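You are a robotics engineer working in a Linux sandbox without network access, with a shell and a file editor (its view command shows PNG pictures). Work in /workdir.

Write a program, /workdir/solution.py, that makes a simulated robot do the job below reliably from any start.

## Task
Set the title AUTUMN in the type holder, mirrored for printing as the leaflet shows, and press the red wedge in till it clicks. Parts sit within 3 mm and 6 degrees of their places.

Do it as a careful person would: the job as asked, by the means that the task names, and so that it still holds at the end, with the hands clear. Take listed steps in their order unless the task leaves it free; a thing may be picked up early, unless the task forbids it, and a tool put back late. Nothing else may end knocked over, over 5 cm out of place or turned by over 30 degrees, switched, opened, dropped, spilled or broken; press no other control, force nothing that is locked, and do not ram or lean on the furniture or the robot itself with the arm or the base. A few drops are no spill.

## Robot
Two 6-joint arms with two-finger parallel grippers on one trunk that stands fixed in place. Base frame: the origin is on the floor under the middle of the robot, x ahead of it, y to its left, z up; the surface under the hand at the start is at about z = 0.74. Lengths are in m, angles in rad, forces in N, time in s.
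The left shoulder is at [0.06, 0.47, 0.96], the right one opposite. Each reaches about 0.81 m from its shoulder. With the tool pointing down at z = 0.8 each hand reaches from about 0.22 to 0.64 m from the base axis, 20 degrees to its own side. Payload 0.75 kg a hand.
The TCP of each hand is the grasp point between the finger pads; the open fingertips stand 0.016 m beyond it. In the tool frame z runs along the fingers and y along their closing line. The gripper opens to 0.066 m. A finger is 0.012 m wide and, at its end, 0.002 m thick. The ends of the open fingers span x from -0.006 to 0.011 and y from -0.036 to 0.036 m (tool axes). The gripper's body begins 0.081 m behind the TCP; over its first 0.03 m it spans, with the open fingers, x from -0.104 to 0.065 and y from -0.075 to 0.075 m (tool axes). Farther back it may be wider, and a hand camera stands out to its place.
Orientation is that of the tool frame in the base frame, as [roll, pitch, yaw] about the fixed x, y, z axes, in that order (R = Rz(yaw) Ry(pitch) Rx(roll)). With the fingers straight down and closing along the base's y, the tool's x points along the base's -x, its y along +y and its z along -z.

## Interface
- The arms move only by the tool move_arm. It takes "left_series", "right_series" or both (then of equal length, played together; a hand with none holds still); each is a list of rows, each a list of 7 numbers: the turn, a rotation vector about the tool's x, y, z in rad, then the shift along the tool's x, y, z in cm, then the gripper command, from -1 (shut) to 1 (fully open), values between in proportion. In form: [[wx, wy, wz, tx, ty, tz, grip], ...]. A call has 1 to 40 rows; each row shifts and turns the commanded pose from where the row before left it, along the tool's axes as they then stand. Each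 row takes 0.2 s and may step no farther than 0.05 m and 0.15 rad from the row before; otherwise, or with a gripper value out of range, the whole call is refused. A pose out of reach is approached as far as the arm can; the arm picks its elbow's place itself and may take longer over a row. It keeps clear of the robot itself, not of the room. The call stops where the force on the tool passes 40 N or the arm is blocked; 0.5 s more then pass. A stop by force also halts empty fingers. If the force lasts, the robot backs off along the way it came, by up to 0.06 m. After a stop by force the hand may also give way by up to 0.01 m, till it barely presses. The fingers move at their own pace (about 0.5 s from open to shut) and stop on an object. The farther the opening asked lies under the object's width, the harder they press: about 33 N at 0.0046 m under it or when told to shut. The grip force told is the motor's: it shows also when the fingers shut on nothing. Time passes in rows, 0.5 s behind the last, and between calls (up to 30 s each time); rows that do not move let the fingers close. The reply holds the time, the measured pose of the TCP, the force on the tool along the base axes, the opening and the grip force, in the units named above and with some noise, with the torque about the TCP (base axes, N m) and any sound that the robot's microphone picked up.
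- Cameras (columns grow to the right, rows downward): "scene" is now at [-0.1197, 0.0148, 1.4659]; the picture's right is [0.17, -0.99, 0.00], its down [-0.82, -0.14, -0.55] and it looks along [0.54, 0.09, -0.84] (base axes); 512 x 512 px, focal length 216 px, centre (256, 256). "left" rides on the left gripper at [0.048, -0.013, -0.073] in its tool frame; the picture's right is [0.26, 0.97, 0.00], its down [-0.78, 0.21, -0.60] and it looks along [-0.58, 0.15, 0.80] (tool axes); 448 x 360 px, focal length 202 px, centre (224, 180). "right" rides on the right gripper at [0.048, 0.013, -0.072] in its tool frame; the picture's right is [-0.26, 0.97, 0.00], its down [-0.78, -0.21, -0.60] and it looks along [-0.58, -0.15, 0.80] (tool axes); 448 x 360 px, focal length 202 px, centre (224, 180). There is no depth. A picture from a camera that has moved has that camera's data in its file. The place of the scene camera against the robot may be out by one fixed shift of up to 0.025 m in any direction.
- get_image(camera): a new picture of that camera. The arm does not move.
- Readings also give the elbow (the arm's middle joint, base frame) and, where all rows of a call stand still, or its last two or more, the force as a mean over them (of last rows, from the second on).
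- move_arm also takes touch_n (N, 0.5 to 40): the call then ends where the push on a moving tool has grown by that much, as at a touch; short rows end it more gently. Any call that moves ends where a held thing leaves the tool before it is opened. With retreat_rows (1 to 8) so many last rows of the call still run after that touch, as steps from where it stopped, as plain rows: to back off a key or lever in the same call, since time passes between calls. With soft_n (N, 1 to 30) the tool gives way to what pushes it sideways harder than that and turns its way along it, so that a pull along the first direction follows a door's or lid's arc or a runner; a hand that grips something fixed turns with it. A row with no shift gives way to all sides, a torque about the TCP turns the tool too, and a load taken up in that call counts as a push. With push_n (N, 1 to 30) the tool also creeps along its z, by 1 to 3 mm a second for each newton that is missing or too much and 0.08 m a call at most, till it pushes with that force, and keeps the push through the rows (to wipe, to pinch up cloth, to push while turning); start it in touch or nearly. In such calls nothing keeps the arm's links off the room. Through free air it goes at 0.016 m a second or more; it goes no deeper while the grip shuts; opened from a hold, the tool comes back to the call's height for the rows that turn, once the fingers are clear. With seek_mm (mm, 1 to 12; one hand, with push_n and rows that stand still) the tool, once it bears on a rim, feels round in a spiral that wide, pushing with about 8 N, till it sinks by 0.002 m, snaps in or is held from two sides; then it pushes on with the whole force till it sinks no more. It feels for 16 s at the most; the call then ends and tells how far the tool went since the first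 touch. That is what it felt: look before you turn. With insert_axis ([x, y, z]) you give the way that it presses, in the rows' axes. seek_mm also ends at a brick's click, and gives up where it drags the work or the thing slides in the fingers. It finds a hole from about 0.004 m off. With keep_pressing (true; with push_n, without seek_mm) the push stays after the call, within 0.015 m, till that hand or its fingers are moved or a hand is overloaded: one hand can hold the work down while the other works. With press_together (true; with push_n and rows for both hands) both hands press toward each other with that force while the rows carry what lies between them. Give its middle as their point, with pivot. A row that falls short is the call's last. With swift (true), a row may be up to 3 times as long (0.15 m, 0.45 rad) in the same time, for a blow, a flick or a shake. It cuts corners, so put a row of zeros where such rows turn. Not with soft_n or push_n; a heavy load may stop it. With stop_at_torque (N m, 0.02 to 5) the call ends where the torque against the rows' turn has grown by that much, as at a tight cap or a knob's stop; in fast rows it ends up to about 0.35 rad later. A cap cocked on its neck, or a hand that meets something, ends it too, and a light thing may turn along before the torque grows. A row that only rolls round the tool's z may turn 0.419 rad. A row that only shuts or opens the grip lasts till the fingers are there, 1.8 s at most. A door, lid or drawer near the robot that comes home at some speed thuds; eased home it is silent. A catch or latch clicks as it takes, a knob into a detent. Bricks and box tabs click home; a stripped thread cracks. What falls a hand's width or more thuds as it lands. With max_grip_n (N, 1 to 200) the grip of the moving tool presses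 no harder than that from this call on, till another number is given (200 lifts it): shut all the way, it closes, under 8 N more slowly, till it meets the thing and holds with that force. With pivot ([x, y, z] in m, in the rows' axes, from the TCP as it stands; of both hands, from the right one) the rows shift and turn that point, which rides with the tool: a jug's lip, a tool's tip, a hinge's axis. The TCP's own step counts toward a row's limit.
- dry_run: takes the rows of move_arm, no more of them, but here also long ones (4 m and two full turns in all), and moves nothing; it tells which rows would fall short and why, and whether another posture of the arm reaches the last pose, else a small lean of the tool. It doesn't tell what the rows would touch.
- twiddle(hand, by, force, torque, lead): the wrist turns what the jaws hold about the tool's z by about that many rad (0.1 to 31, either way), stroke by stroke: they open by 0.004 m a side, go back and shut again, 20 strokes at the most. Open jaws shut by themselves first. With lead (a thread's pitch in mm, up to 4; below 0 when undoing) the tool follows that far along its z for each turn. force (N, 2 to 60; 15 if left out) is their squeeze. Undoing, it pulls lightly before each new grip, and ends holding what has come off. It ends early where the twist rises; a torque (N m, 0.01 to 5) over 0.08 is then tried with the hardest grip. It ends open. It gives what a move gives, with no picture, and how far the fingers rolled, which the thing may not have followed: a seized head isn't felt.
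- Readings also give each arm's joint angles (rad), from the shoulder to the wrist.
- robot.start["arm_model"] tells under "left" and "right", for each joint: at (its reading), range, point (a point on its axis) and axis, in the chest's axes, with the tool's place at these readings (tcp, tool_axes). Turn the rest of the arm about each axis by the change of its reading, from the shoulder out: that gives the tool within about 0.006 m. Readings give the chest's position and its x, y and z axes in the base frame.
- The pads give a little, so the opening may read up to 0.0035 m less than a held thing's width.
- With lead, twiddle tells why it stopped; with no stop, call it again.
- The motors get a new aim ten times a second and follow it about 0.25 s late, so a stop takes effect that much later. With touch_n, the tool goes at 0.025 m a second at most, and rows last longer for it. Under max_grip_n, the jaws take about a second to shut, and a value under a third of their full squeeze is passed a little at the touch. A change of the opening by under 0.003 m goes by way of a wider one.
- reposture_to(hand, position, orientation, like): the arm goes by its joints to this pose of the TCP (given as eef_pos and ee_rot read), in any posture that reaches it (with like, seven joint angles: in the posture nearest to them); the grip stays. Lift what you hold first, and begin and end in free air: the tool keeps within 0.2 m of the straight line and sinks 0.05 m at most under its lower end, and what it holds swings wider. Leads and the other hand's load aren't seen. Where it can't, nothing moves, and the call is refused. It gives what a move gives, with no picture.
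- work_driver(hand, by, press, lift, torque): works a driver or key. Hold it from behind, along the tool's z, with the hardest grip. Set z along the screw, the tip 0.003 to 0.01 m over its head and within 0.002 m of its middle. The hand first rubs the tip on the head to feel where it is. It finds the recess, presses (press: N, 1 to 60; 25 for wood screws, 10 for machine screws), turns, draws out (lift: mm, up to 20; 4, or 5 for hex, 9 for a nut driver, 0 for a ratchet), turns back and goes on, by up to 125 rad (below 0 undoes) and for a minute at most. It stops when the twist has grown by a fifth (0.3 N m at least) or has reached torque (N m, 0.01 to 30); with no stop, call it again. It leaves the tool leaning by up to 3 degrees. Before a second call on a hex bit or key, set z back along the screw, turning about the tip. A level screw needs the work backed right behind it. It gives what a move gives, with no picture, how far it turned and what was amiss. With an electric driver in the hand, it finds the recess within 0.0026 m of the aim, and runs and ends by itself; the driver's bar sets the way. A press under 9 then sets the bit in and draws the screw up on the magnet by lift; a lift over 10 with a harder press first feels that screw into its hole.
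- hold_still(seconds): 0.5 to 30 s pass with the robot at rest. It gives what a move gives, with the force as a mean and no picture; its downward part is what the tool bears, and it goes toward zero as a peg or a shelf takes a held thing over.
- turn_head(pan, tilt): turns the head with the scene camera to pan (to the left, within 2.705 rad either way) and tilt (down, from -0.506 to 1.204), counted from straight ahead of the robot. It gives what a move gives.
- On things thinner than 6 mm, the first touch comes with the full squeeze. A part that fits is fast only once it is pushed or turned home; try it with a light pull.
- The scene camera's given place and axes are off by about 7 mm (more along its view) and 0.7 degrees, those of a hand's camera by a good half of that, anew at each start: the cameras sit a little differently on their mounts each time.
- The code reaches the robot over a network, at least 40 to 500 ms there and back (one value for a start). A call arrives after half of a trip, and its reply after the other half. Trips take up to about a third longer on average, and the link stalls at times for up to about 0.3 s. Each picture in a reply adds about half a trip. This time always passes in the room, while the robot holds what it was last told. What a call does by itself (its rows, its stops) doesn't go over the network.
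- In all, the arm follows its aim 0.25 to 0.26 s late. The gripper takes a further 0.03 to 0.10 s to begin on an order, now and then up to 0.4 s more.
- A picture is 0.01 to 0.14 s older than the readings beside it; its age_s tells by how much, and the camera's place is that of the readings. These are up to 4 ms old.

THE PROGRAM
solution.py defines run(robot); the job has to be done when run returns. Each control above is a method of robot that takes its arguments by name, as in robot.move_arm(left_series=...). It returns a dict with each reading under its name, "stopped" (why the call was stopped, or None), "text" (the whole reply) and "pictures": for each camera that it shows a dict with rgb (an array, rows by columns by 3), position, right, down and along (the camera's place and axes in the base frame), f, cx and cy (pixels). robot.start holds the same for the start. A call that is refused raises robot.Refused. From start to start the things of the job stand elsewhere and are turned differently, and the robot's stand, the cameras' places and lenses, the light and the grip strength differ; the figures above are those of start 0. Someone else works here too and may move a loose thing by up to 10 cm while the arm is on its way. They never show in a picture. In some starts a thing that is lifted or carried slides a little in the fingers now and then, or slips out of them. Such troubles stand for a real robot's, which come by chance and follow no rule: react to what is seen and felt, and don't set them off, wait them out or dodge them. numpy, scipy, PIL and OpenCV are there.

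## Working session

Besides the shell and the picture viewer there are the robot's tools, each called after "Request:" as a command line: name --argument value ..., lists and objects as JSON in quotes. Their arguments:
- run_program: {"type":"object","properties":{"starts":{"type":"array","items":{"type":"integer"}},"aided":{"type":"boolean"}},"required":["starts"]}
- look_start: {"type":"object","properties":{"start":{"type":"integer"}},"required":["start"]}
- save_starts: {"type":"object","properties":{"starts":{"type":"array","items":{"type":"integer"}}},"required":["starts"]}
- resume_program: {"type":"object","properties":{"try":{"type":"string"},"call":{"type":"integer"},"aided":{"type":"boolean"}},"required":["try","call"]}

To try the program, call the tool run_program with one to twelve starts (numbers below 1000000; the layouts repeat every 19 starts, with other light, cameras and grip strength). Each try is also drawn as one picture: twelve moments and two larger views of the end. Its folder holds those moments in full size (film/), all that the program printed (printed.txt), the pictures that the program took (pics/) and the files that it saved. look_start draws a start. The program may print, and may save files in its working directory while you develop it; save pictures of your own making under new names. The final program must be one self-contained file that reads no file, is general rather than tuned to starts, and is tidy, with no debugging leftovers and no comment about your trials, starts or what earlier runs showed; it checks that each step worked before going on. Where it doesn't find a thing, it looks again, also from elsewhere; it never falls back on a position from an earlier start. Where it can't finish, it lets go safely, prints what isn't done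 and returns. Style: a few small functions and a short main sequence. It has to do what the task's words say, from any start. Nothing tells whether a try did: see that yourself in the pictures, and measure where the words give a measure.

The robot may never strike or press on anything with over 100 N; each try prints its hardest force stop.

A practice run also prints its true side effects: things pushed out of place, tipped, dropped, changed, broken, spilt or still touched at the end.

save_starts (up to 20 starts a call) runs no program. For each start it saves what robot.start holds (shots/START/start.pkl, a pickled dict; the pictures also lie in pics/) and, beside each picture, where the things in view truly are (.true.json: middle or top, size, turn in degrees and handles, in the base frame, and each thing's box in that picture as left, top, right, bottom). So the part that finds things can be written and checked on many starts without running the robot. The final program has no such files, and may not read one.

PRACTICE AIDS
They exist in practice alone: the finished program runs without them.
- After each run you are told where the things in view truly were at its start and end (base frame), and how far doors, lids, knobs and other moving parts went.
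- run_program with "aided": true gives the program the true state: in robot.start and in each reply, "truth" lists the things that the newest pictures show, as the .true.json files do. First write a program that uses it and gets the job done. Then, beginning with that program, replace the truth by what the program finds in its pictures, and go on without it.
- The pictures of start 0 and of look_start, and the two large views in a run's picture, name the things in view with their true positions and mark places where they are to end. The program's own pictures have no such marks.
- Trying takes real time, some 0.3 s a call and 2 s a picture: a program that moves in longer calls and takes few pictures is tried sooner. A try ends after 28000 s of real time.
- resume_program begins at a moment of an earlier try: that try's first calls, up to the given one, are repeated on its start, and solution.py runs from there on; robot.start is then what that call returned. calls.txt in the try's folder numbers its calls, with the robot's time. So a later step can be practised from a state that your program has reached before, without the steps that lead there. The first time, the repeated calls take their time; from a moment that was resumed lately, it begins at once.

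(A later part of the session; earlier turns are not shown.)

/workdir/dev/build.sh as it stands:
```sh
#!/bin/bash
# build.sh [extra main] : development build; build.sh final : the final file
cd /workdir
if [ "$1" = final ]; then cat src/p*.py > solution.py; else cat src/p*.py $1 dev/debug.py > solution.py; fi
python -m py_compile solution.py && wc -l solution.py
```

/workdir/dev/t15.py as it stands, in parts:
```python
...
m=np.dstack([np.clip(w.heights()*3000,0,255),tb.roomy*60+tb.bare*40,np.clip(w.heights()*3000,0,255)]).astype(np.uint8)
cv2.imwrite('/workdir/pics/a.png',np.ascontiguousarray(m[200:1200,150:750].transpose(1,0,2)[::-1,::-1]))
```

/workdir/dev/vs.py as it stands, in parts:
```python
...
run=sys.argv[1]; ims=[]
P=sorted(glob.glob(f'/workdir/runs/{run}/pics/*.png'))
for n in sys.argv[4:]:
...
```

Request:
run_program --starts '[361668,241641,384170,619464,906300,655802,158255,329696,956850,854815]'

```text
start 361668: the program ran to its end; ended at 537 s after 302 calls; force stops 0; side effects: none; picture: runs/026_start361668/film.png
truly, at the start (base frame, m): type holder middle [0.481, -0.049, 0.753], turned -86.0 degrees; letter-a type block middle [0.381, -0.097, 0.752], turned -151.0 degrees; letter-u type block middle [0.5, -0.186, 0.752], turned 62.0 degrees; letter-t type block middle [0.387, -0.197, 0.752], turned 38.0 degrees; letter-u type block middle [0.372, 0.047, 0.752], turned 77.0 degrees; letter-m type block middle [0.302, -0.183, 0.752], turned 33.0 degrees; letter-n type block middle [0.341, 0.11, 0.752], turned -32.0 degrees; locking wedge middle [0.41, 0.169, 0.75], turned 99.0 degrees; letter-w type block middle [0.326, -0.067, 0.752], turned -86.0 degrees; stove pillar middle [0.346, -0.381, 0.773], turned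 -90.0 degrees; letter-v type block middle [0.381, -0.005, 0.752], turned -95.0 degrees; stove pillar middle [0.346, -0.427, 0.773], turned -90.0 degrees; type leaflet middle [0.644, -0.055, 0.873], turned -88.0 degrees; tealight middle [0.486, -0.425, 0.747], turned -90.0 degrees; stove pillar middle [0.346, -0.473, 0.773], turned -90.0 degrees; pillar rack middle [0.346, -0.45, 0.746], turned -90.0 degrees
truly, at the end (base frame, m): type holder middle [0.481, -0.049, 0.753], turned -86.0 degrees; letter-a type block middle [0.485, -0.12, 0.766], turned -86.0 degrees; letter-u type block middle [0.484, -0.096, 0.766], turned -86.0 degrees; letter-t type block middle [0.482, -0.074, 0.766], turned -86.0 degrees; letter-u type block middle [0.481, -0.052, 0.766], turned -86.0 degrees; letter-m type block middle [0.479, -0.025, 0.766], turned -86.0 degrees; letter-n type block middle [0.478, 0.004, 0.766], turned -86.0 degrees; locking wedge middle [0.476, 0.026, 0.764], turned -86.0 degrees; stove pillar middle [0.346, -0.381, 0.773], turned -90.0 degrees; stove pillar middle [0.346, -0.427, 0.773], turned -90.0 degrees; stove pillar middle [0.346, -0.473, 0.773], turned -90.0 degrees; pillar rack middle [0.346, -0.45, 0.746], turned -90.0 degrees; seal handle middle [0.346, -0.519, 0.777], turned -90.0 degrees; tealight middle [0.486, -0.425, 0.747], turned -90.0 degrees; square seal head middle [0.361, -0.6, 0.75], turned -78.0 degrees; door lever middle [0.606, 0.411, 1.021], turned to -0.0 degrees (shut 0.0, open 40.0)
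truly, parts that move: door lever turns from 0 (shut) to 40 (open) degrees: -0 at the start, -0 to -0 on the way, -0 at the end
Setback: the wedge isn't where it was.
AUTUMN is set and the wedge has clicked in.

start 241641: the program ran to its end; ended at 672 s after 350 calls; force stops 0; side effects: none; picture: runs/026_start241641/film.png
truly, at the start (base frame, m): type holder middle [0.491, -0.002, 0.753], turned -89.0 degrees; letter-a type block middle [0.404, 0.05, 0.752], turned 38.0 degrees; letter-u type block middle [0.381, -0.09, 0.752], turned -141.0 degrees; letter-t type block middle [0.453, -0.237, 0.752], turned 122.0 degrees; letter-u type block middle [0.298, -0.205, 0.752], turned 173.0 degrees; letter-m type block middle [0.381, -0.281, 0.752], turned -113.0 degrees; letter-n type block middle [0.33, 0.12, 0.752], turned -84.0 degrees; locking wedge middle [0.313, 0.054, 0.75], turned -152.0 degrees; letter-v type block middle [0.381, -0.005, 0.752], turned -95.0 degrees; letter-w type block middle [0.326, -0.067, 0.752], turned -86.0 degrees; stove pillar middle [0.346, -0.381, 0.773], turned -90.0 degrees; type leaflet middle [0.644, -0.038, 0.873], turned -92.0 degrees; stove pillar middle [0.346, -0.427, 0.773], turned -90.0 degrees; stove pillar middle [0.346, -0.473, 0.773], turned -90.0 degrees; pillar rack middle [0.346, -0.45, 0.746], turned -90.0 degrees; tealight middle [0.486, -0.425, 0.747], turned -90.0 degrees
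truly, at the end (base frame, m): type holder middle [0.491, -0.002, 0.753], turned -89.0 degrees; letter-a type block middle [0.492, -0.073, 0.766], turned -89.0 degrees; letter-u type block middle [0.492, -0.005, 0.766], turned -89.0 degrees; letter-t type block middle [0.492, -0.027, 0.766], turned -89.0 degrees; letter-u type block middle [0.492, -0.049, 0.766], turned -89.0 degrees; letter-m type block middle [0.491, 0.022, 0.766], turned -89.0 degrees; letter-n type block middle [0.491, 0.051, 0.766], turned -89.0 degrees; locking wedge middle [0.49, 0.073, 0.764], turned 91.0 degrees; stove pillar middle [0.346, -0.381, 0.773], turned -90.0 degrees; stove pillar middle [0.346, -0.427, 0.773], turned -90.0 degrees; stove pillar middle [0.346, -0.473, 0.773], turned -90.0 degrees; pillar rack middle [0.346, -0.45, 0.746], turned -90.0 degrees; seal handle middle [0.346, -0.519, 0.777], turned -90.0 degrees; tealight middle [0.486, -0.425, 0.747], turned -90.0 degrees; square seal head middle [0.361, -0.6, 0.75], turned -78.0 degrees; door lever middle [0.606, 0.412, 1.021], turned to -0.0 degrees (shut 0.0, open 40.0)
truly, parts that move: door lever turns from 0 (shut) to 40 (open) degrees: -0 at the start, -0 to -0 on the way, -0 at the end
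Setback: the U isn't where it was.
AUTUMN is set and the wedge has clicked in.

start 384170: the program ran to its end; ended at 608 s after 333 calls; force stops 0; side effects: none; picture: runs/026_start384170/film.png
truly, at the start (base frame, m): type holder middle [0.476, 0.064, 0.753], turned -75.0 degrees; letter-a type block middle [0.381, 0.027, 0.752], turned -50.0 degrees; letter-u type block middle [0.306, -0.113, 0.752], turned -17.0 degrees; letter-t type block middle [0.411, -0.125, 0.752], turned -36.0 degrees; letter-u type block middle [0.441, 0.201, 0.752], turned 75.0 degrees; letter-m type block middle [0.461, -0.088, 0.752], turned -3.0 degrees; letter-n type block middle [0.379, 0.238, 0.752], turned -166.0 degrees; locking wedge middle [0.451, 0.263, 0.75], turned 173.0 degrees; door lever middle [0.606, 0.512, 1.021], turned to -0.0 degrees (shut 0.0, open 40.0); stove pillar middle [0.346, -0.281, 0.773], turned -90.0 degrees; letter-w type block middle [0.326, 0.033, 0.752], turned -86.0 degrees; letter-v type block middle [0.381, 0.095, 0.752], turned -95.0 degrees; stove pillar middle [0.346, -0.327, 0.773], turned -90.0 degrees; type leaflet middle [0.645, 0.055, 0.873], turned -90.0 degrees; stove pillar middle [0.346, -0.373, 0.773], turned -90.0 degrees; pillar rack middle [0.346, -0.35, 0.746], turned -90.0 degrees
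truly, at the end (base frame, m): type holder middle [0.476, 0.064, 0.753], turned -75.0 degrees; letter-a type block middle [0.494, -0.005, 0.766], turned -75.0 degrees; letter-u type block middle [0.477, 0.061, 0.766], turned -75.0 degrees; letter-t type block middle [0.483, 0.04, 0.766], turned -75.0 degrees; letter-u type block middle [0.488, 0.019, 0.766], turned -75.0 degrees; letter-m type block middle [0.47, 0.087, 0.766], turned -75.0 degrees; letter-n type block middle [0.463, 0.115, 0.766], turned -75.0 degrees; locking wedge middle [0.457, 0.137, 0.764], turned -75.0 degrees; seal handle middle [0.346, -0.419, 0.777], turned -90.0 degrees; stove pillar middle [0.346, -0.373, 0.773], turned -90.0 degrees; stove pillar middle [0.346, -0.327, 0.773], turned -90.0 degrees; stove pillar middle [0.346, -0.281, 0.773], turned -90.0 degrees; pillar rack middle [0.346, -0.35, 0.746], turned -90.0 degrees; square seal head middle [0.361, -0.5, 0.75], turned -78.0 degrees; tealight middle [0.486, -0.325, 0.747], turned -90.0 degrees; sealing set board middle [0.466, -0.475, 0.747], turned -90.0 degrees
truly, parts that move: door lever turns from 0 (shut) to 40 (open) degrees: -0 at the start, -0 to -0 on the way, -0 at the end
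AUTUMN is set and the wedge has clicked in.

start 619464: the program ran to its end; ended at 709 s after 360 calls; force stops 0; side effects: none; picture: runs/026_start619464/film.png
truly, at the start (base frame, m): type holder middle [0.477, 0.039, 0.753], turned -103.0 degrees; letter-a type block middle [0.296, 0.1, 0.752], turned -161.0 degrees; letter-u type block middle [0.474, -0.196, 0.752], turned -35.0 degrees; letter-t type block middle [0.472, -0.12, 0.752], turned -102.0 degrees; letter-u type block middle [0.36, -0.105, 0.752], turned 43.0 degrees; letter-m type block middle [0.304, -0.043, 0.752], turned -38.0 degrees; letter-n type block middle [0.379, 0.023, 0.752], turned -48.0 degrees; locking wedge middle [0.442, 0.193, 0.75], turned -93.0 degrees; stove pillar middle [0.346, -0.281, 0.773], turned -90.0 degrees; letter-w type block middle [0.326, 0.033, 0.752], turned -86.0 degrees; letter-v type block middle [0.381, 0.095, 0.752], turned -95.0 degrees; stove pillar middle [0.346, -0.327, 0.773], turned -90.0 degrees; stove pillar middle [0.346, -0.373, 0.773], turned -90.0 degrees; pillar rack middle [0.346, -0.35, 0.746], turned -90.0 degrees; seal handle middle [0.346, -0.419, 0.777], turned -90.0 degrees; tealight middle [0.486, -0.325, 0.747], turned -90.0 degrees
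truly, at the end (base frame, m): type holder middle [0.477, 0.04, 0.753], turned -103.0 degrees; letter-a type block middle [0.461, -0.029, 0.766], turned -103.0 degrees; letter-u type block middle [0.477, 0.037, 0.766], turned -103.0 degrees; letter-t type block middle [0.471, 0.016, 0.766], turned -103.0 degrees; letter-u type block middle [0.466, -0.006, 0.766], turned -103.0 degrees; letter-m type block middle [0.483, 0.063, 0.766], turned -103.0 degrees; letter-n type block middle [0.489, 0.092, 0.766], turned -103.0 degrees; locking wedge middle [0.494, 0.113, 0.764], turned 77.0 degrees; seal handle middle [0.346, -0.419, 0.777], turned -90.0 degrees; stove pillar middle [0.346, -0.373, 0.773], turned -90.0 degrees; stove pillar middle [0.346, -0.327, 0.773], turned -90.0 degrees; stove pillar middle [0.346, -0.281, 0.773], turned -90.0 degrees; pillar rack middle [0.346, -0.35, 0.746], turned -90.0 degrees; square seal head middle [0.361, -0.5, 0.75], turned -78.0 degrees; tealight middle [0.486, -0.325, 0.747], turned -90.0 degrees; sealing set board middle [0.466, -0.475, 0.747], turned -90.0 degrees
Setback: the U isn't where it was.
AUTUMN is set and the wedge has clicked in.

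start 906300: the program ran to its end; ended at 666 s after 316 calls; force stops 0; side effects: none; picture: runs/026_start906300/film.png
truly, at the start (base frame, m): type holder middle [0.494, -0.007, 0.753], turned -90.0 degrees; letter-a type block middle [0.45, 0.27, 0.752], turned 141.0 degrees; letter-u type block middle [0.356, -0.21, 0.752], turned -26.0 degrees; letter-t type block middle [0.354, -0.146, 0.752], turned -127.0 degrees; letter-u type block middle [0.322, -0.03, 0.752], turned -39.0 degrees; letter-m type block middle [0.486, -0.167, 0.752], turned -175.0 degrees; letter-n type block middle [0.474, 0.183, 0.752], turned 28.0 degrees; locking wedge middle [0.312, 0.091, 0.75], turned 79.0 degrees; letter-v type block middle [0.381, 0.095, 0.752], turned -95.0 degrees; stove pillar middle [0.346, -0.281, 0.773], turned -90.0 degrees; letter-w type block middle [0.326, 0.033, 0.752], turned -86.0 degrees; stove pillar middle [0.346, -0.327, 0.773], turned -90.0 degrees; stove pillar middle [0.346, -0.373, 0.773], turned -90.0 degrees; pillar rack middle [0.346, -0.35, 0.746], turned -90.0 degrees; seal handle middle [0.346, -0.419, 0.777], turned -90.0 degrees; tealight middle [0.486, -0.325, 0.747], turned -90.0 degrees
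truly, at the end (base frame, m): type holder middle [0.494, -0.007, 0.753], turned -90.0 degrees; letter-a type block middle [0.494, -0.077, 0.766], turned -90.0 degrees; letter-u type block middle [0.494, -0.009, 0.766], turned -90.0 degrees; letter-t type block middle [0.494, -0.031, 0.766], turned -90.0 degrees; letter-u type block middle [0.494, -0.053, 0.766], turned -90.0 degrees; letter-m type block middle [0.495, 0.018, 0.766], turned -90.0 degrees; letter-n type block middle [0.495, 0.047, 0.766], turned -90.0 degrees; locking wedge middle [0.495, 0.069, 0.764], turned -90.0 degrees; seal handle middle [0.346, -0.419, 0.777], turned -90.0 degrees; stove pillar middle [0.346, -0.373, 0.773], turned -90.0 degrees; stove pillar middle [0.346, -0.327, 0.773], turned -90.0 degrees; stove pillar middle [0.346, -0.281, 0.773], turned -90.0 degrees; pillar rack middle [0.346, -0.35, 0.746], turned -90.0 degrees; square seal head middle [0.361, -0.5, 0.75], turned -78.0 degrees; tealight middle [0.486, -0.325, 0.747], turned -90.0 degrees; sealing set board middle [0.466, -0.475, 0.747], turned -90.0 degrees
truly, parts that move: door lever turns from 0 (shut) to 40 (open) degrees: -0 at the start, -0 to -0 on the way, -0 at the end
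AUTUMN is set and the wedge has clicked in.

start 655802: the program ran to its end; ended at 2224 s after 1182 calls; force stops 0; side effects: none; picture: runs/026_start655802/film.png
truly, at the start (base frame, m): type holder middle [0.539, -0.045, 0.753], turned -94.0 degrees; letter-a type block middle [0.452, 0.051, 0.752], turned -21.0 degrees; letter-u type block middle [0.447, -0.057, 0.752], turned -85.0 degrees; letter-t type block middle [0.553, -0.239, 0.752], turned 165.0 degrees; letter-u type block middle [0.513, 0.151, 0.752], turned -163.0 degrees; letter-m type block middle [0.377, -0.125, 0.752], turned -133.0 degrees; letter-n type block middle [0.36, 0.065, 0.752], turned 128.0 degrees; locking wedge middle [0.489, -0.18, 0.75], turned -127.0 degrees; letter-w type block middle [0.376, -0.067, 0.752], turned -86.0 degrees; letter-v type block middle [0.431, -0.005, 0.752], turned -95.0 degrees; door lever middle [0.656, 0.411, 1.021], turned to -0.0 degrees (shut 0.0, open 40.0); stove pillar middle [0.396, -0.381, 0.773], turned -90.0 degrees; stove pillar middle [0.396, -0.427, 0.773], turned -90.0 degrees; pillar rack middle [0.396, -0.45, 0.746], turned -90.0 degrees; stove pillar middle [0.396, -0.473, 0.773], turned -90.0 degrees; type leaflet middle [0.695, -0.079, 0.873], turned -91.0 degrees
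truly, at the end (base frame, m): type holder middle [0.535, -0.045, 0.753], turned -91.0 degrees; letter-a type block middle [0.534, -0.116, 0.766], turned -91.0 degrees; letter-u type block middle [0.534, -0.092, 0.766], turned -91.0 degrees; letter-t type block middle [0.535, -0.07, 0.766], turned -91.0 degrees; letter-u type block middle [0.535, -0.048, 0.766], turned -91.0 degrees; letter-m type block middle [0.536, -0.021, 0.766], turned -91.0 degrees; letter-n type block middle [0.536, 0.01, 0.766], turned -89.0 degrees; locking wedge middle [0.349, 0.122, 0.75], turned -179.0 degrees; stove pillar middle [0.396, -0.381, 0.773], turned -90.0 degrees; stove pillar middle [0.396, -0.427, 0.773], turned -90.0 degrees; stove pillar middle [0.396, -0.473, 0.773], turned -90.0 degrees; pillar rack middle [0.396, -0.45, 0.746], turned -90.0 degrees; seal handle middle [0.396, -0.519, 0.777], turned -90.0 degrees; tealight middle [0.536, -0.425, 0.747], turned -90.0 degrees; square seal head middle [0.411, -0.6, 0.75], turned -78.0 degrees; letter-w type block middle [0.376, -0.067, 0.752], turned -86.0 degrees
truly, parts that move: door lever turns from 0 (shut) to 40 (open) degrees: -0 at the start, -0 to -0 on the way, -0 at the end
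Setback: the fingers don't get round the wedge.
Setback: the wedge doesn't go between the rails.
Setback: no hand reaches the place of the wedge.
Setback: the wedge doesn't go between the rails.
Setback: the wedge doesn't go between the rails.
Setback: the wedge doesn't go between the rails.
Setback: the wedge doesn't go between the rails.
Setback: the wedge isn't to be seen.
Not done: still to be set: wedge; the wedge isn't pressed in.

start 158255: the program ran to its end; ended at 565 s after 314 calls; force stops 0; side effects: none; picture: runs/026_start158255/film.png
truly, at the start (base frame, m): type holder middle [0.488, 0.013, 0.753], turned -92.0 degrees; letter-a type block middle [0.46, 0.254, 0.752], turned -73.0 degrees; letter-u type block middle [0.373, -0.184, 0.752], turned 81.0 degrees; letter-t type block middle [0.295, 0.18, 0.752], turned 128.0 degrees; letter-u type block middle [0.41, -0.06, 0.752], turned -99.0 degrees; letter-m type block middle [0.47, 0.167, 0.752], turned 31.0 degrees; letter-n type block middle [0.401, 0.257, 0.752], turned -11.0 degrees; locking wedge middle [0.32, -0.064, 0.75], turned 62.0 degrees; stove pillar middle [0.346, -0.281, 0.773], turned -90.0 degrees; letter-w type block middle [0.326, 0.033, 0.752], turned -86.0 degrees; letter-v type block middle [0.381, 0.095, 0.752], turned -95.0 degrees; stove pillar middle [0.346, -0.327, 0.773], turned -90.0 degrees; stove pillar middle [0.346, -0.373, 0.773], turned -90.0 degrees; pillar rack middle [0.346, -0.35, 0.746], turned -90.0 degrees; tealight middle [0.486, -0.325, 0.747], turned -90.0 degrees; seal handle middle [0.346, -0.419, 0.777], turned -90.0 degrees
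truly, at the end (base frame, m): type holder middle [0.488, 0.013, 0.753], turned -92.0 degrees; letter-a type block middle [0.485, -0.058, 0.766], turned -92.0 degrees; letter-u type block middle [0.487, 0.01, 0.766], turned -92.0 degrees; letter-t type block middle [0.487, -0.012, 0.766], turned -92.0 degrees; letter-u type block middle [0.486, -0.034, 0.766], turned -92.0 degrees; letter-m type block middle [0.489, 0.037, 0.766], turned -92.0 degrees; letter-n type block middle [0.49, 0.066, 0.766], turned -92.0 degrees; locking wedge middle [0.49, 0.088, 0.764], turned 89.0 degrees; seal handle middle [0.346, -0.419, 0.777], turned -90.0 degrees; stove pillar middle [0.346, -0.373, 0.773], turned -90.0 degrees; stove pillar middle [0.346, -0.327, 0.773], turned -90.0 degrees; stove pillar middle [0.346, -0.281, 0.773], turned -90.0 degrees; pillar rack middle [0.346, -0.35, 0.746], turned -90.0 degrees; square seal head middle [0.361, -0.5, 0.75], turned -78.0 degrees; tealight middle [0.486, -0.325, 0.747], turned -90.0 degrees; sealing set board middle [0.466, -0.475, 0.747], turned -90.0 degrees
truly, parts that move: door lever turns from 0 (shut) to 40 (open) degrees: -0 at the start, -0 to -0 on the way, -0 at the end
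AUTUMN is set and the wedge has clicked in.

start 329696: the program ran to its end; ended at 705 s after 344 calls; force stops 0; side effects: none; picture: runs/026_start329696/film.png
truly, at the start (base frame, m): type holder middle [0.479, -0.117, 0.753], turned -99.0 degrees; letter-a type block middle [0.294, 0.111, 0.752], turned -6.0 degrees; letter-u type block middle [0.33, -0.254, 0.752], turned -68.0 degrees; letter-t type block middle [0.392, 0.037, 0.752], turned 29.0 degrees; letter-u type block middle [0.462, 0.084, 0.752], turned 126.0 degrees; letter-m type block middle [0.436, -0.313, 0.752], turned 16.0 degrees; letter-n type block middle [0.343, 0.03, 0.752], turned 1.0 degrees; locking wedge middle [0.42, 0.117, 0.75], turned -174.0 degrees; stove pillar middle [0.346, -0.431, 0.773], turned -90.0 degrees; stove pillar middle [0.346, -0.477, 0.773], turned -90.0 degrees; letter-v type block middle [0.381, -0.055, 0.752], turned -95.0 degrees; letter-w type block middle [0.326, -0.117, 0.752], turned -86.0 degrees; tealight middle [0.486, -0.475, 0.747], turned -90.0 degrees; stove pillar middle [0.346, -0.523, 0.773], turned -90.0 degrees; pillar rack middle [0.346, -0.5, 0.746], turned -90.0 degrees; seal handle middle [0.346, -0.569, 0.777], turned -90.0 degrees
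truly, at the end (base frame, m): type holder middle [0.479, -0.117, 0.753], turned -99.0 degrees; letter-a type block middle [0.468, -0.187, 0.766], turned -99.0 degrees; letter-u type block middle [0.472, -0.163, 0.766], turned -99.0 degrees; letter-t type block middle [0.475, -0.141, 0.766], turned -99.0 degrees; letter-u type block middle [0.479, -0.12, 0.766], turned -99.0 degrees; letter-m type block middle [0.483, -0.093, 0.766], turned -99.0 degrees; letter-n type block middle [0.488, -0.063, 0.766], turned -99.0 degrees; locking wedge middle [0.491, -0.042, 0.764], turned 81.0 degrees; stove pillar middle [0.346, -0.431, 0.773], turned -90.0 degrees; stove pillar middle [0.346, -0.477, 0.773], turned -90.0 degrees; stove pillar middle [0.346, -0.523, 0.773], turned -90.0 degrees; pillar rack middle [0.346, -0.5, 0.746], turned -90.0 degrees; seal handle middle [0.346, -0.569, 0.777], turned -90.0 degrees; tealight middle [0.486, -0.475, 0.747], turned -90.0 degrees; letter-w type block middle [0.326, -0.117, 0.752], turned -86.0 degrees; door lever middle [0.606, 0.361, 1.021], turned to -0.0 degrees (shut 0.0, open 40.0)
truly, parts that move: door turns from 0 (shut) to 100 (open) degrees: 0 at the start, 0 to 0 on the way, 0 at the end; door lever turns from 0 (shut) to 40 (open) degrees: -0 at the start, -0 to -0 on the way, -0 at the end
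AUTUMN is set and the wedge has clicked in.

start 956850: the program ran to its end; ended at 867 s after 386 calls; force stops 0; side effects: none; picture: runs/026_start956850/film.png
truly, at the start (base frame, m): type holder middle [0.511, -0.025, 0.753], turned -89.0 degrees; letter-a type block middle [0.485, 0.223, 0.752], turned 70.0 degrees; letter-u type block middle [0.471, 0.162, 0.752], turned -15.0 degrees; letter-t type block middle [0.361, 0.261, 0.752], turned -69.0 degrees; letter-u type block middle [0.535, 0.248, 0.752], turned -169.0 degrees; letter-m type block middle [0.51, -0.19, 0.752], turned -176.0 degrees; letter-n type block middle [0.41, 0.146, 0.752], turned 121.0 degrees; locking wedge middle [0.415, -0.058, 0.75], turned -173.0 degrees; letter-w type block middle [0.376, 0.033, 0.752], turned -86.0 degrees; letter-v type block middle [0.431, 0.095, 0.752], turned -95.0 degrees; stove pillar middle [0.396, -0.281, 0.773], turned -90.0 degrees; stove pillar middle [0.396, -0.327, 0.773], turned -90.0 degrees; stove pillar middle [0.396, -0.373, 0.773], turned -90.0 degrees; pillar rack middle [0.396, -0.35, 0.746], turned -90.0 degrees; type leaflet middle [0.689, 0.047, 0.873], turned -92.0 degrees; tealight middle [0.536, -0.325, 0.747], turned -90.0 degrees
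truly, at the end (base frame, m): type holder middle [0.511, -0.025, 0.753], turned -89.0 degrees; letter-a type block middle [0.512, -0.095, 0.766], turned -89.0 degrees; letter-u type block middle [0.512, -0.071, 0.766], turned -89.0 degrees; letter-t type block middle [0.512, -0.049, 0.766], turned -89.0 degrees; letter-u type block middle [0.511, -0.027, 0.766], turned -89.0 degrees; letter-m type block middle [0.511, 0.0, 0.766], turned -89.0 degrees; letter-n type block middle [0.511, 0.029, 0.766], turned -89.0 degrees; locking wedge middle [0.51, 0.051, 0.764], turned 92.0 degrees; seal handle middle [0.396, -0.419, 0.777], turned -90.0 degrees; stove pillar middle [0.396, -0.373, 0.773], turned -90.0 degrees; stove pillar middle [0.396, -0.327, 0.773], turned -90.0 degrees; stove pillar middle [0.396, -0.281, 0.773], turned -90.0 degrees; pillar rack middle [0.396, -0.35, 0.746], turned -90.0 degrees; square seal head middle [0.411, -0.5, 0.75], turned -78.0 degrees; tealight middle [0.536, -0.325, 0.747], turned -90.0 degrees; melting spoon middle [0.376, -0.614, 0.748], turned -90.0 degrees
Setback: the A isn't where it was.
AUTUMN is set and the wedge has clicked in.

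start 854815: the program ran to its end; ended at 718 s after 342 calls; force stops 0; side effects: none; picture: runs/026_start854815/film.png
truly, at the start (base frame, m): type holder middle [0.523, 0.05, 0.753], turned -91.0 degrees; letter-a type block middle [0.428, 0.189, 0.752], turned -151.0 degrees; letter-u type block middle [0.489, -0.243, 0.752], turned -170.0 degrees; letter-t type block middle [0.493, -0.092, 0.752], turned 85.0 degrees; letter-u type block middle [0.378, 0.127, 0.752], turned 122.0 degrees; letter-m type block middle [0.461, -0.145, 0.752], turned 72.0 degrees; letter-n type block middle [0.359, 0.05, 0.752], turned 85.0 degrees; locking wedge middle [0.547, -0.09, 0.75], turned -103.0 degrees; letter-v type block middle [0.431, 0.045, 0.752], turned -95.0 degrees; letter-w type block middle [0.376, -0.017, 0.752], turned -86.0 degrees; stove pillar middle [0.396, -0.331, 0.773], turned -90.0 degrees; stove pillar middle [0.396, -0.377, 0.773], turned -90.0 degrees; type leaflet middle [0.695, 0.005, 0.873], turned -90.0 degrees; stove pillar middle [0.396, -0.423, 0.773], turned -90.0 degrees; pillar rack middle [0.396, -0.4, 0.746], turned -90.0 degrees; seal handle middle [0.396, -0.469, 0.777], turned -90.0 degrees
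truly, at the end (base frame, m): type holder middle [0.523, 0.05, 0.753], turned -91.0 degrees; letter-a type block middle [0.521, -0.02, 0.766], turned -91.0 degrees; letter-u type block middle [0.523, 0.048, 0.766], turned -91.0 degrees; letter-t type block middle [0.523, 0.026, 0.766], turned -91.0 degrees; letter-u type block middle [0.522, 0.004, 0.766], turned -91.0 degrees; letter-m type block middle [0.523, 0.075, 0.766], turned -91.0 degrees; letter-n type block middle [0.524, 0.104, 0.766], turned -91.0 degrees; locking wedge middle [0.524, 0.126, 0.764], turned 89.0 degrees; stove pillar middle [0.396, -0.377, 0.773], turned -90.0 degrees; stove pillar middle [0.396, -0.331, 0.773], turned -90.0 degrees; stove pillar middle [0.396, -0.423, 0.773], turned -90.0 degrees; seal handle middle [0.396, -0.469, 0.777], turned -90.0 degrees; pillar rack middle [0.396, -0.4, 0.746], turned -90.0 degrees; tealight middle [0.536, -0.375, 0.747], turned -90.0 degrees; sealing set board middle [0.516, -0.525, 0.747], turned -90.0 degrees; melting spoon middle [0.376, -0.664, 0.748], turned -90.0 degrees
AUTUMN is set and the wedge has clicked in.
```

```bash
cd /workdir; ls runs/026_start655802 runs/026_start655802/film; ls runs/026_start655802/pics | grep png | wc -l; grep get_image runs/026_start655802/calls.txt | awk '{printf "%s:%s ",$1,$2}' | cut -c1-3000; echo; ls runs/026_start655802/pics | grep png | tr '\n' ' ' | cut -c1-1500
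```

```text
runs/026_start655802:
calls.txt
film
film.png
pics
printed.txt
solution.py

runs/026_start655802/film:
00_0s.png
01_73s.png
02_133s.png
03_199s.png
04_320s.png
05_500s.png
06_775s.png
07_1015s.png
08_1260s.png
09_1474s.png
10_1819s.png
11_2224s.png
285
3:7.5 5:9.8 7:12.1 10:22.4 12:24.7 14:27.2 16:42.0 18:43.8 20:48.5 22:53.2 25:56.8 29:70.8 36:88.5 39:91.9 42:97.0 44:99.0 46:100.8 48:102.5 58:113.5 60:118.3 64:123.4 67:129.2 69:131.1 71:132.9 80:142.4 89:153.8 92:164.3 95:168.2 99:182.6 101:184.5 105:188.6 114:197.2 124:208.3 128:226.3 133:233.2 138:239.9 147:268.0 150:272.1 154:286.1 158:291.1 160:293.4 166:299.4 173:308.5 175:314.1 178:317.9 182:324.7 188:336.1 192:341.4 195:351.1 201:358.4 204:361.2 213:370.6 218:375.4 227:384.6 234:393.9 238:412.9 240:418.3 243:422.2 246:427.6 254:451.5 257:455.4 262:470.5 265:474.2 267:476.1 272:480.2 281:491.4 285:510.4 287:513.0 313:544.6 317:563.1 321:567.4 324:575.5 333:601.5 338:607.7 342:620.0 344:622.3 346:624.6 349:635.0 351:637.0 353:639.5 355:652.0 359:670.8 361:678.9 368:687.8 372:701.0 379:709.6 383:713.6 391:721.6 395:724.9 396:725.5 403:731.0 405:732.7 406:733.4 407:734.1 409:735.8 410:736.5 414:739.7 416:741.8 418:743.5 419:744.1 423:757.1 425:759.6 427:762.1 430:772.2 432:774.7 434:777.2 438:797.5 445:813.4 447:815.7 449:818.0 452:828.3 454:830.5 456:833.0 458:843.8 462:863.3 465:879.5 467:885.7 469:889.4 471:897.9 473:901.8 476:920.8 479:934.0 482:948.5 486:963.9 488:969.2 490:977.5 492:981.3 494:988.3 496:996.5 499:1000.1 502:1007.9 505:1010.8 512:1018.6 522:1028.2 529:1036.2 539:1045.4 546:1053.7 556:1064.1 563:1071.9 573:1081.5 580:1088.7 590:1097.8 595:1103.8 603:1113.1 610:1120.9 617:1128.3 620:1137.3 622:1139.8 624:1142.3 627:1152.8 629:1155.1 631:1157.6 634:1175.8 642:1193.8 647:1218.4 651:1235.4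 653:1241.1 655:1249.3 657:1253.1 659:1260.5 661:1268.0 665:1272.8 668:1279.8 670:1282.2 674:1286.7 681:1293.4 688:1301.4 695:1308.3 702:1314.9 707:1319.7 714:1327.5 724:1337.8 731:1344.6 741:1353.3 748:1360.5 758:1369.6 765:1376.9 775:1385.9 778:1395.2 780:1397.7 782:1400.2 785:1410.1 787:1412.4 789:1414.9 792:1431.6 799:1447.8 801:1454.3 803:1460.3 805:1465.5 807:1473.6 809:1477.1 811:1483.0 814:1493.9 818:1498.8 824:1517.4 827:1520.5 833:1526.3 839:1532.9 846:1540.8 854:1549.6 861:1556.7 869:1564.5 875:1571.6 885:1581.0 892:1589.3 902:1600.0 909:1607.6 918:1616.4 925:1624.4 930:1629.6 934:1641.8 936:1644.1 938:1646.4 941:1656.5 943:1658.6 945:1661.1 949:1682.1 958:1706.6 962:1727.2 964:1733.7 966:1740.7 968:1746.1 970:1754.6 972:1758.6 974:1765.3 976:1772.6 980:1778.0 985:1787.7 987:1789.5 991:1793.8 1001:1803.4 1008:1811.6 1015:1819.1 1020:1824.1 1024:1828.5 1031:1836.8 1041:1846.8 1048:1854.7 1053:1860.5 1060:1868.8 1068:1878.0 1075:1885.2 1080:1890.5 1083:1899.2 1085:1901.7 1087:1904.2 1090:1914.7 1092:1917.0 1094:1919.5 1097:1936.9 1105:1954.9 1108:1967.7 1110:1971.8 1112:1975.5 1114:1984.0 1116:1987.7 1120:2009.5 1122:2015.9 1124:2018.4 1128:2037.9 1131:2049.1 1134:2056.8 1136:2059.1 1138:2061.6 1141:2071.6 1143:2073.9 1145:2076.4 1147:2086.3 1151:2104.5 1153:2111.1 1155:2116.8 1157:2120.5 1160:2131.7 1162:2135.9 1165:2155.2 1168:2168.0 1171:2183.7 1173:2191.6 1175:2197.1 1177:2205.4 1179:2209.7 1181:2216.5 

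000_left.png 000_right.png 000_scene.png 004_left.png 006_left.png 008_left.png 012_right.png 015_right.png 017_right.png 020_right.png 022_right.png 025_right.png 027_right.png 031_right.png 036_right.png 045_right.png 049_right.png 053_right.png 055_right.png 057_right.png 060_right.png 071_right.png 074_right.png 078_right.png 082_right.png 084_right.png 087_right.png 097_right.png 1001_right.png 1003_right.png 1005_right.png 1009_left.png 1018_right.png 1023_left.png 1025_left.png 1027_left.png 1029_left.png 1031_left.png 1033_left.png 1035_left.png 1037_left.png 1041_left.png 1046_left.png 1048_left.png 1052_left.png 1062_left.png 1069_left.png 1077_left.png 107_right.png 1082_left.png 1086_left.png 1093_left.png 1103_left.png 1110_left.png 1115_left.png 111_right.png 1122_left.png 1130_left.png 1137_left.png 1142_left.png 1145_left.png 1147_left.png 1149_left.png 114_right.png 1152_right.png 1155_right.png 1157_right.png 1160_left.png 1168_left.png 1171_left.png 1173_left.png 1175_left.png 1177_left.png 1179_left.png 1183_right.png 1185_right.png 1188_right.png 1192_left.png 1195_left.png 1198_left.png 119_right.png 1200_left.png 1202_left.png 1205_right.png 1207_right.png 1209_right.png 1211_right.png 1215_left.png 1217_left.png 1219_left.png 121_right.png 1221_left.png 1225_left.png 1227_left.png 1230_right.png 1233_right.png 1236_left.png 1238_left.png 1240_left.png 1242_left.png 1244_left.png 1246_left.png 126_right.png 135_right.png 146_right.png 151_left.png 157_l
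```

View /workdir/runs/026_start655802/film.png

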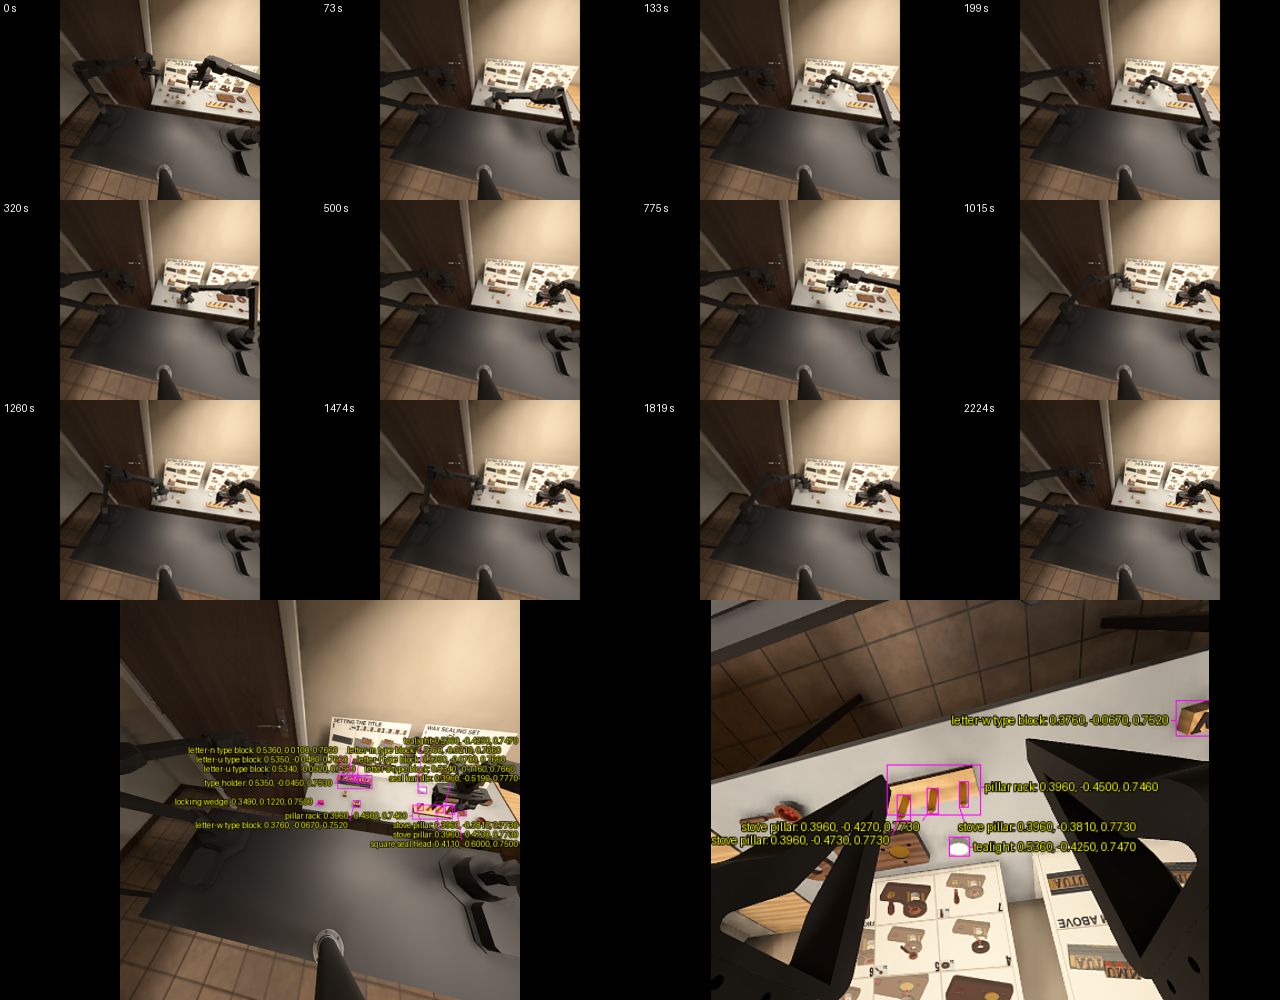

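```bash
cd /workdir; cat > dev/ps.py <<'E'
# ps.py run cols scale n... : sheet of the program's own pictures by their running number (0 = first get_image)
import sys,glob,cv2,numpy as np,os
run,cols,s=sys.argv[1],int(sys.argv[2]),float(sys.argv[3])
F=sorted((f for f in glob.glob(f'/workdir/runs/{run}/pics/*.png') if not os.path.basename(f).startswith('000_')),key=lambda f:int(os.path.basename(f).split('_')[0]))
ims=[]
for n in sys.argv[4:]:
    im=cv2.resize((255*(cv2.imread(F[int(n)])/255.)**0.7).astype(np.uint8),None,fx=s,fy=s,interpolation=cv2.INTER_CUBIC); cv2.putText(im,n,(4,20),0,0.7,(0,255,255),2); ims.append(im)
ims+=[ims[0]*0]*(-len(ims)%cols)
cv2.imwrite('/workdir/pics/a.png',np.vstack([np.hstack(ims[i:i+cols]) for i in range(0,len(ims),cols)]))
E
grep get_image runs/026_start655802/calls.txt | awk '{printf "%d=%s ",NR-1,$1}' | cut -c400-1300; python dev/ps.py 026_start655802 4 0.9 72 73 75 76 77 78 79 80 128 130 132 134; dev/build.sh
```

```text
63=267 64=272 65=281 66=285 67=287 68=313 69=317 70=321 71=324 72=333 73=338 74=342 75=344 76=346 77=349 78=351 79=353 80=355 81=359 82=361 83=368 84=372 85=379 86=383 87=391 88=395 89=396 90=403 91=405 92=406 93=407 94=409 95=410 96=414 97=416 98=418 99=419 100=423 101=425 102=427 103=430 104=432 105=434 106=438 107=445 108=447 109=449 110=452 111=454 112=456 113=458 114=462 115=465 116=467 117=469 118=471 119=473 120=476 121=479 122=482 123=486 124=488 125=490 126=492 127=494 128=496 129=499 130=502 131=505 132=512 133=522 134=529 135=539 136=546 137=556 138=563 139=573 140=580 141=590 142=595 143=603 144=610 145=617 146=620 147=622 148=624 149=627 150=629 151=631 152=634 153=642 154=647 155=651 156=653 157=655 158=657 159=659 160=661 161=665 162=668 163=670 164=674 165=681 166=688 167=695 168=702 169=707 170=714 171=724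 172=731 173=741 174=748 175=758 176=765 177=775 178=778 179=780 18
1683 solution.py
```

View /workdir/pics/a.png

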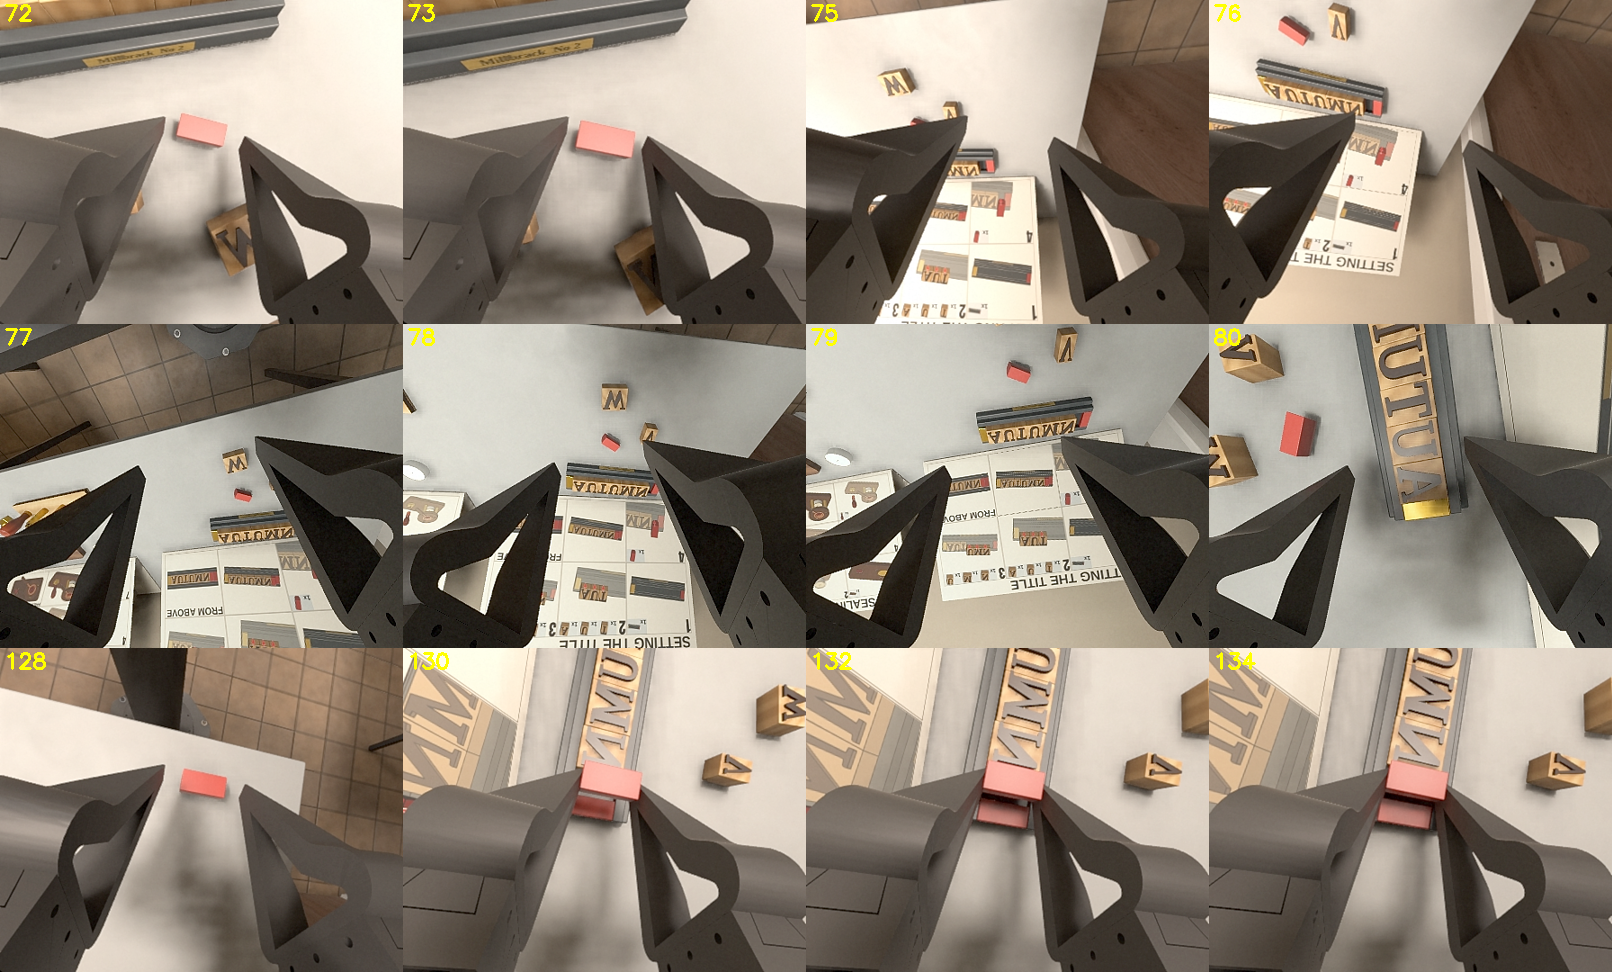

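Request:
run_program --starts '[655802]' --aided true

```text
start 655802: the program ran to its end; ended at 2024 s after 1024 calls; force stops 0; side effects: none; picture: runs/027_start655802/film.png
truly, at the start (base frame, m): type holder middle [0.539, -0.045, 0.753], turned -94.0 degrees; letter-a type block middle [0.452, 0.051, 0.752], turned -21.0 degrees; letter-u type block middle [0.447, -0.057, 0.752], turned -85.0 degrees; letter-t type block middle [0.553, -0.239, 0.752], turned 165.0 degrees; letter-u type block middle [0.513, 0.151, 0.752], turned -163.0 degrees; letter-m type block middle [0.377, -0.125, 0.752], turned -133.0 degrees; letter-n type block middle [0.36, 0.065, 0.752], turned 128.0 degrees; locking wedge middle [0.489, -0.18, 0.75], turned -127.0 degrees; letter-w type block middle [0.376, -0.067, 0.752], turned -86.0 degrees; letter-v type block middle [0.431, -0.005, 0.752], turned -95.0 degrees; door lever middle [0.656, 0.411, 1.021], turned to -0.0 degrees (shut 0.0, open 40.0); stove pillar middle [0.396, -0.381, 0.773], turned -90.0 degrees; stove pillar middle [0.396, -0.427, 0.773], turned -90.0 degrees; pillar rack middle [0.396, -0.45, 0.746], turned -90.0 degrees; stove pillar middle [0.396, -0.473, 0.773], turned -90.0 degrees; type leaflet middle [0.695, -0.079, 0.873], turned -91.0 degrees
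truly, at the end (base frame, m): type holder middle [0.538, -0.045, 0.753], turned -93.0 degrees; letter-a type block middle [0.534, -0.115, 0.766], turned -93.0 degrees; letter-u type block middle [0.535, -0.092, 0.766], turned -93.0 degrees; letter-t type block middle [0.537, -0.07, 0.766], turned -93.0 degrees; letter-u type block middle [0.538, -0.048, 0.766], turned -93.0 degrees; letter-m type block middle [0.539, -0.021, 0.766], turned -93.0 degrees; letter-n type block middle [0.541, 0.008, 0.766], turned -93.0 degrees; locking wedge middle [0.346, 0.128, 0.75], turned 1.0 degrees; stove pillar middle [0.396, -0.381, 0.773], turned -90.0 degrees; stove pillar middle [0.396, -0.427, 0.773], turned -90.0 degrees; stove pillar middle [0.396, -0.473, 0.773], turned -90.0 degrees; pillar rack middle [0.396, -0.45, 0.746], turned -90.0 degrees; seal handle middle [0.396, -0.519, 0.777], turned -90.0 degrees; tealight middle [0.536, -0.425, 0.747], turned -90.0 degrees; square seal head middle [0.411, -0.6, 0.75], turned -78.0 degrees; letter-w type block middle [0.373, -0.067, 0.752], turned -88.0 degrees
truly, parts that move: door lever turns from 0 (shut) to 40 (open) degrees: -0 at the start, -0 to -0 on the way, -0 at the end
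 1']
!! call 937 ['stops so far: 1']
!! call 938 ['stops so far: 1']
!! call 939 ['stops so far: 1']
!! call 941 ['stops so far: 1']
!! call 942 ['stops so far: 1']
!! call 943 ['stops so far: 1']
!! call 944 ['stops so far: 1']
!! call 945 ['stops so far: 1']
!! call 946 ['stops so far: 1']
!! call 948 ['stops so far: 1']
!! call 949 ['stops so far: 1']
!! call 950 ['stops so far: 1']
!! call 951 ['stops so far: 1']
!! call 952 ['stops so far: 1']
!! call 953 ['stops so far: 1']
!! call 954 ['stops so far: 1']
!! call 955 ['stops so far: 1']
!! call 956 ['stops so far: 1']
!! call 958 ['stops so far: 1']
!! call 959 ['stops so far: 1']
!! call 960 ['stops so far: 1']
!! call 961 ['stops so far: 1']
!! call 962 ['stops so far: 1']
!! call 964 ['stops so far: 1']
!! call 965 ['stops so far: 1']
!! call 966 ['stops so far: 1']
!! call 967 ['stops so far: 1']
!! call 968 ['stops so far: 1']
!! call 969 ['stops so far: 1']
!! call 970 ['stops so far: 1']
!! call 971 ['stops so far: 1']
!! call 972 ['stops so far: 1']
!! call 974 ['stops so far: 1']
!! call 975 ['stops so far: 1']
!! call 976 ['stops so far: 1']
!! call 977 ['stops so far: 1']
!! call 978 ['stops so far: 1']
!! call 980 ['stops so far: 1']
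!! call 981 ['stops so far: 1']
!! call 982 ['stops so far: 1']
!! call 983 ['stops so far: 1']
!! call 984 ['stops so far: 1']
!! call 985 ['stops so far: 1']
!! call 986 ['stops so far: 1']
!! call 988 ['stops so far: 1']
!! call 989 ['stops so far: 1']
!! call 990 ['stops so far: 1']
!! call 991 ['stops so far: 1']
!! call 992 ['stops so far: 1']
!! call 993 ['stops so far: 1']
!! call 995 ['stops so far: 1']
!! call 996 ['stops so far: 1']
!! call 997 ['stops so far: 1']
!! call 998 ['stops so far: 1']
!! call 999 ['stops so far: 1']
!! call 1000 ['stops so far: 1']
Setback: the wedge doesn't go between the rails.
!! call 1002 ['stops so far: 1']
!! call 1003 ['stops so far: 1']
!! call 1005 ['stops so far: 1']
!! call 1007 ['stops so far: 1']
!! call 1009 ['stops so far: 1']
!! call 1010 ['stops so far: 1']
!! call 1012 ['stops so far: 1']
!! call 1014 ['stops so far: 1']
!! call 1016 ['stops so far: 1']
!! call 1017 ['stops so far: 1']
!! call 1019 ['stops so far: 1']
!! call 1020 ['stops so far: 1']
!! call 1021 ['stops so far: 1']
!! call 1022 ['stops so far: 1']
!! call 1023 ['stops so far: 1']
!! call 1024 ['stops so far: 1']
Not done: still to be set: wedge; the wedge isn't pressed in.
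latched False row AUTUMN done: calls 1024 looks 235 real 2180s
```

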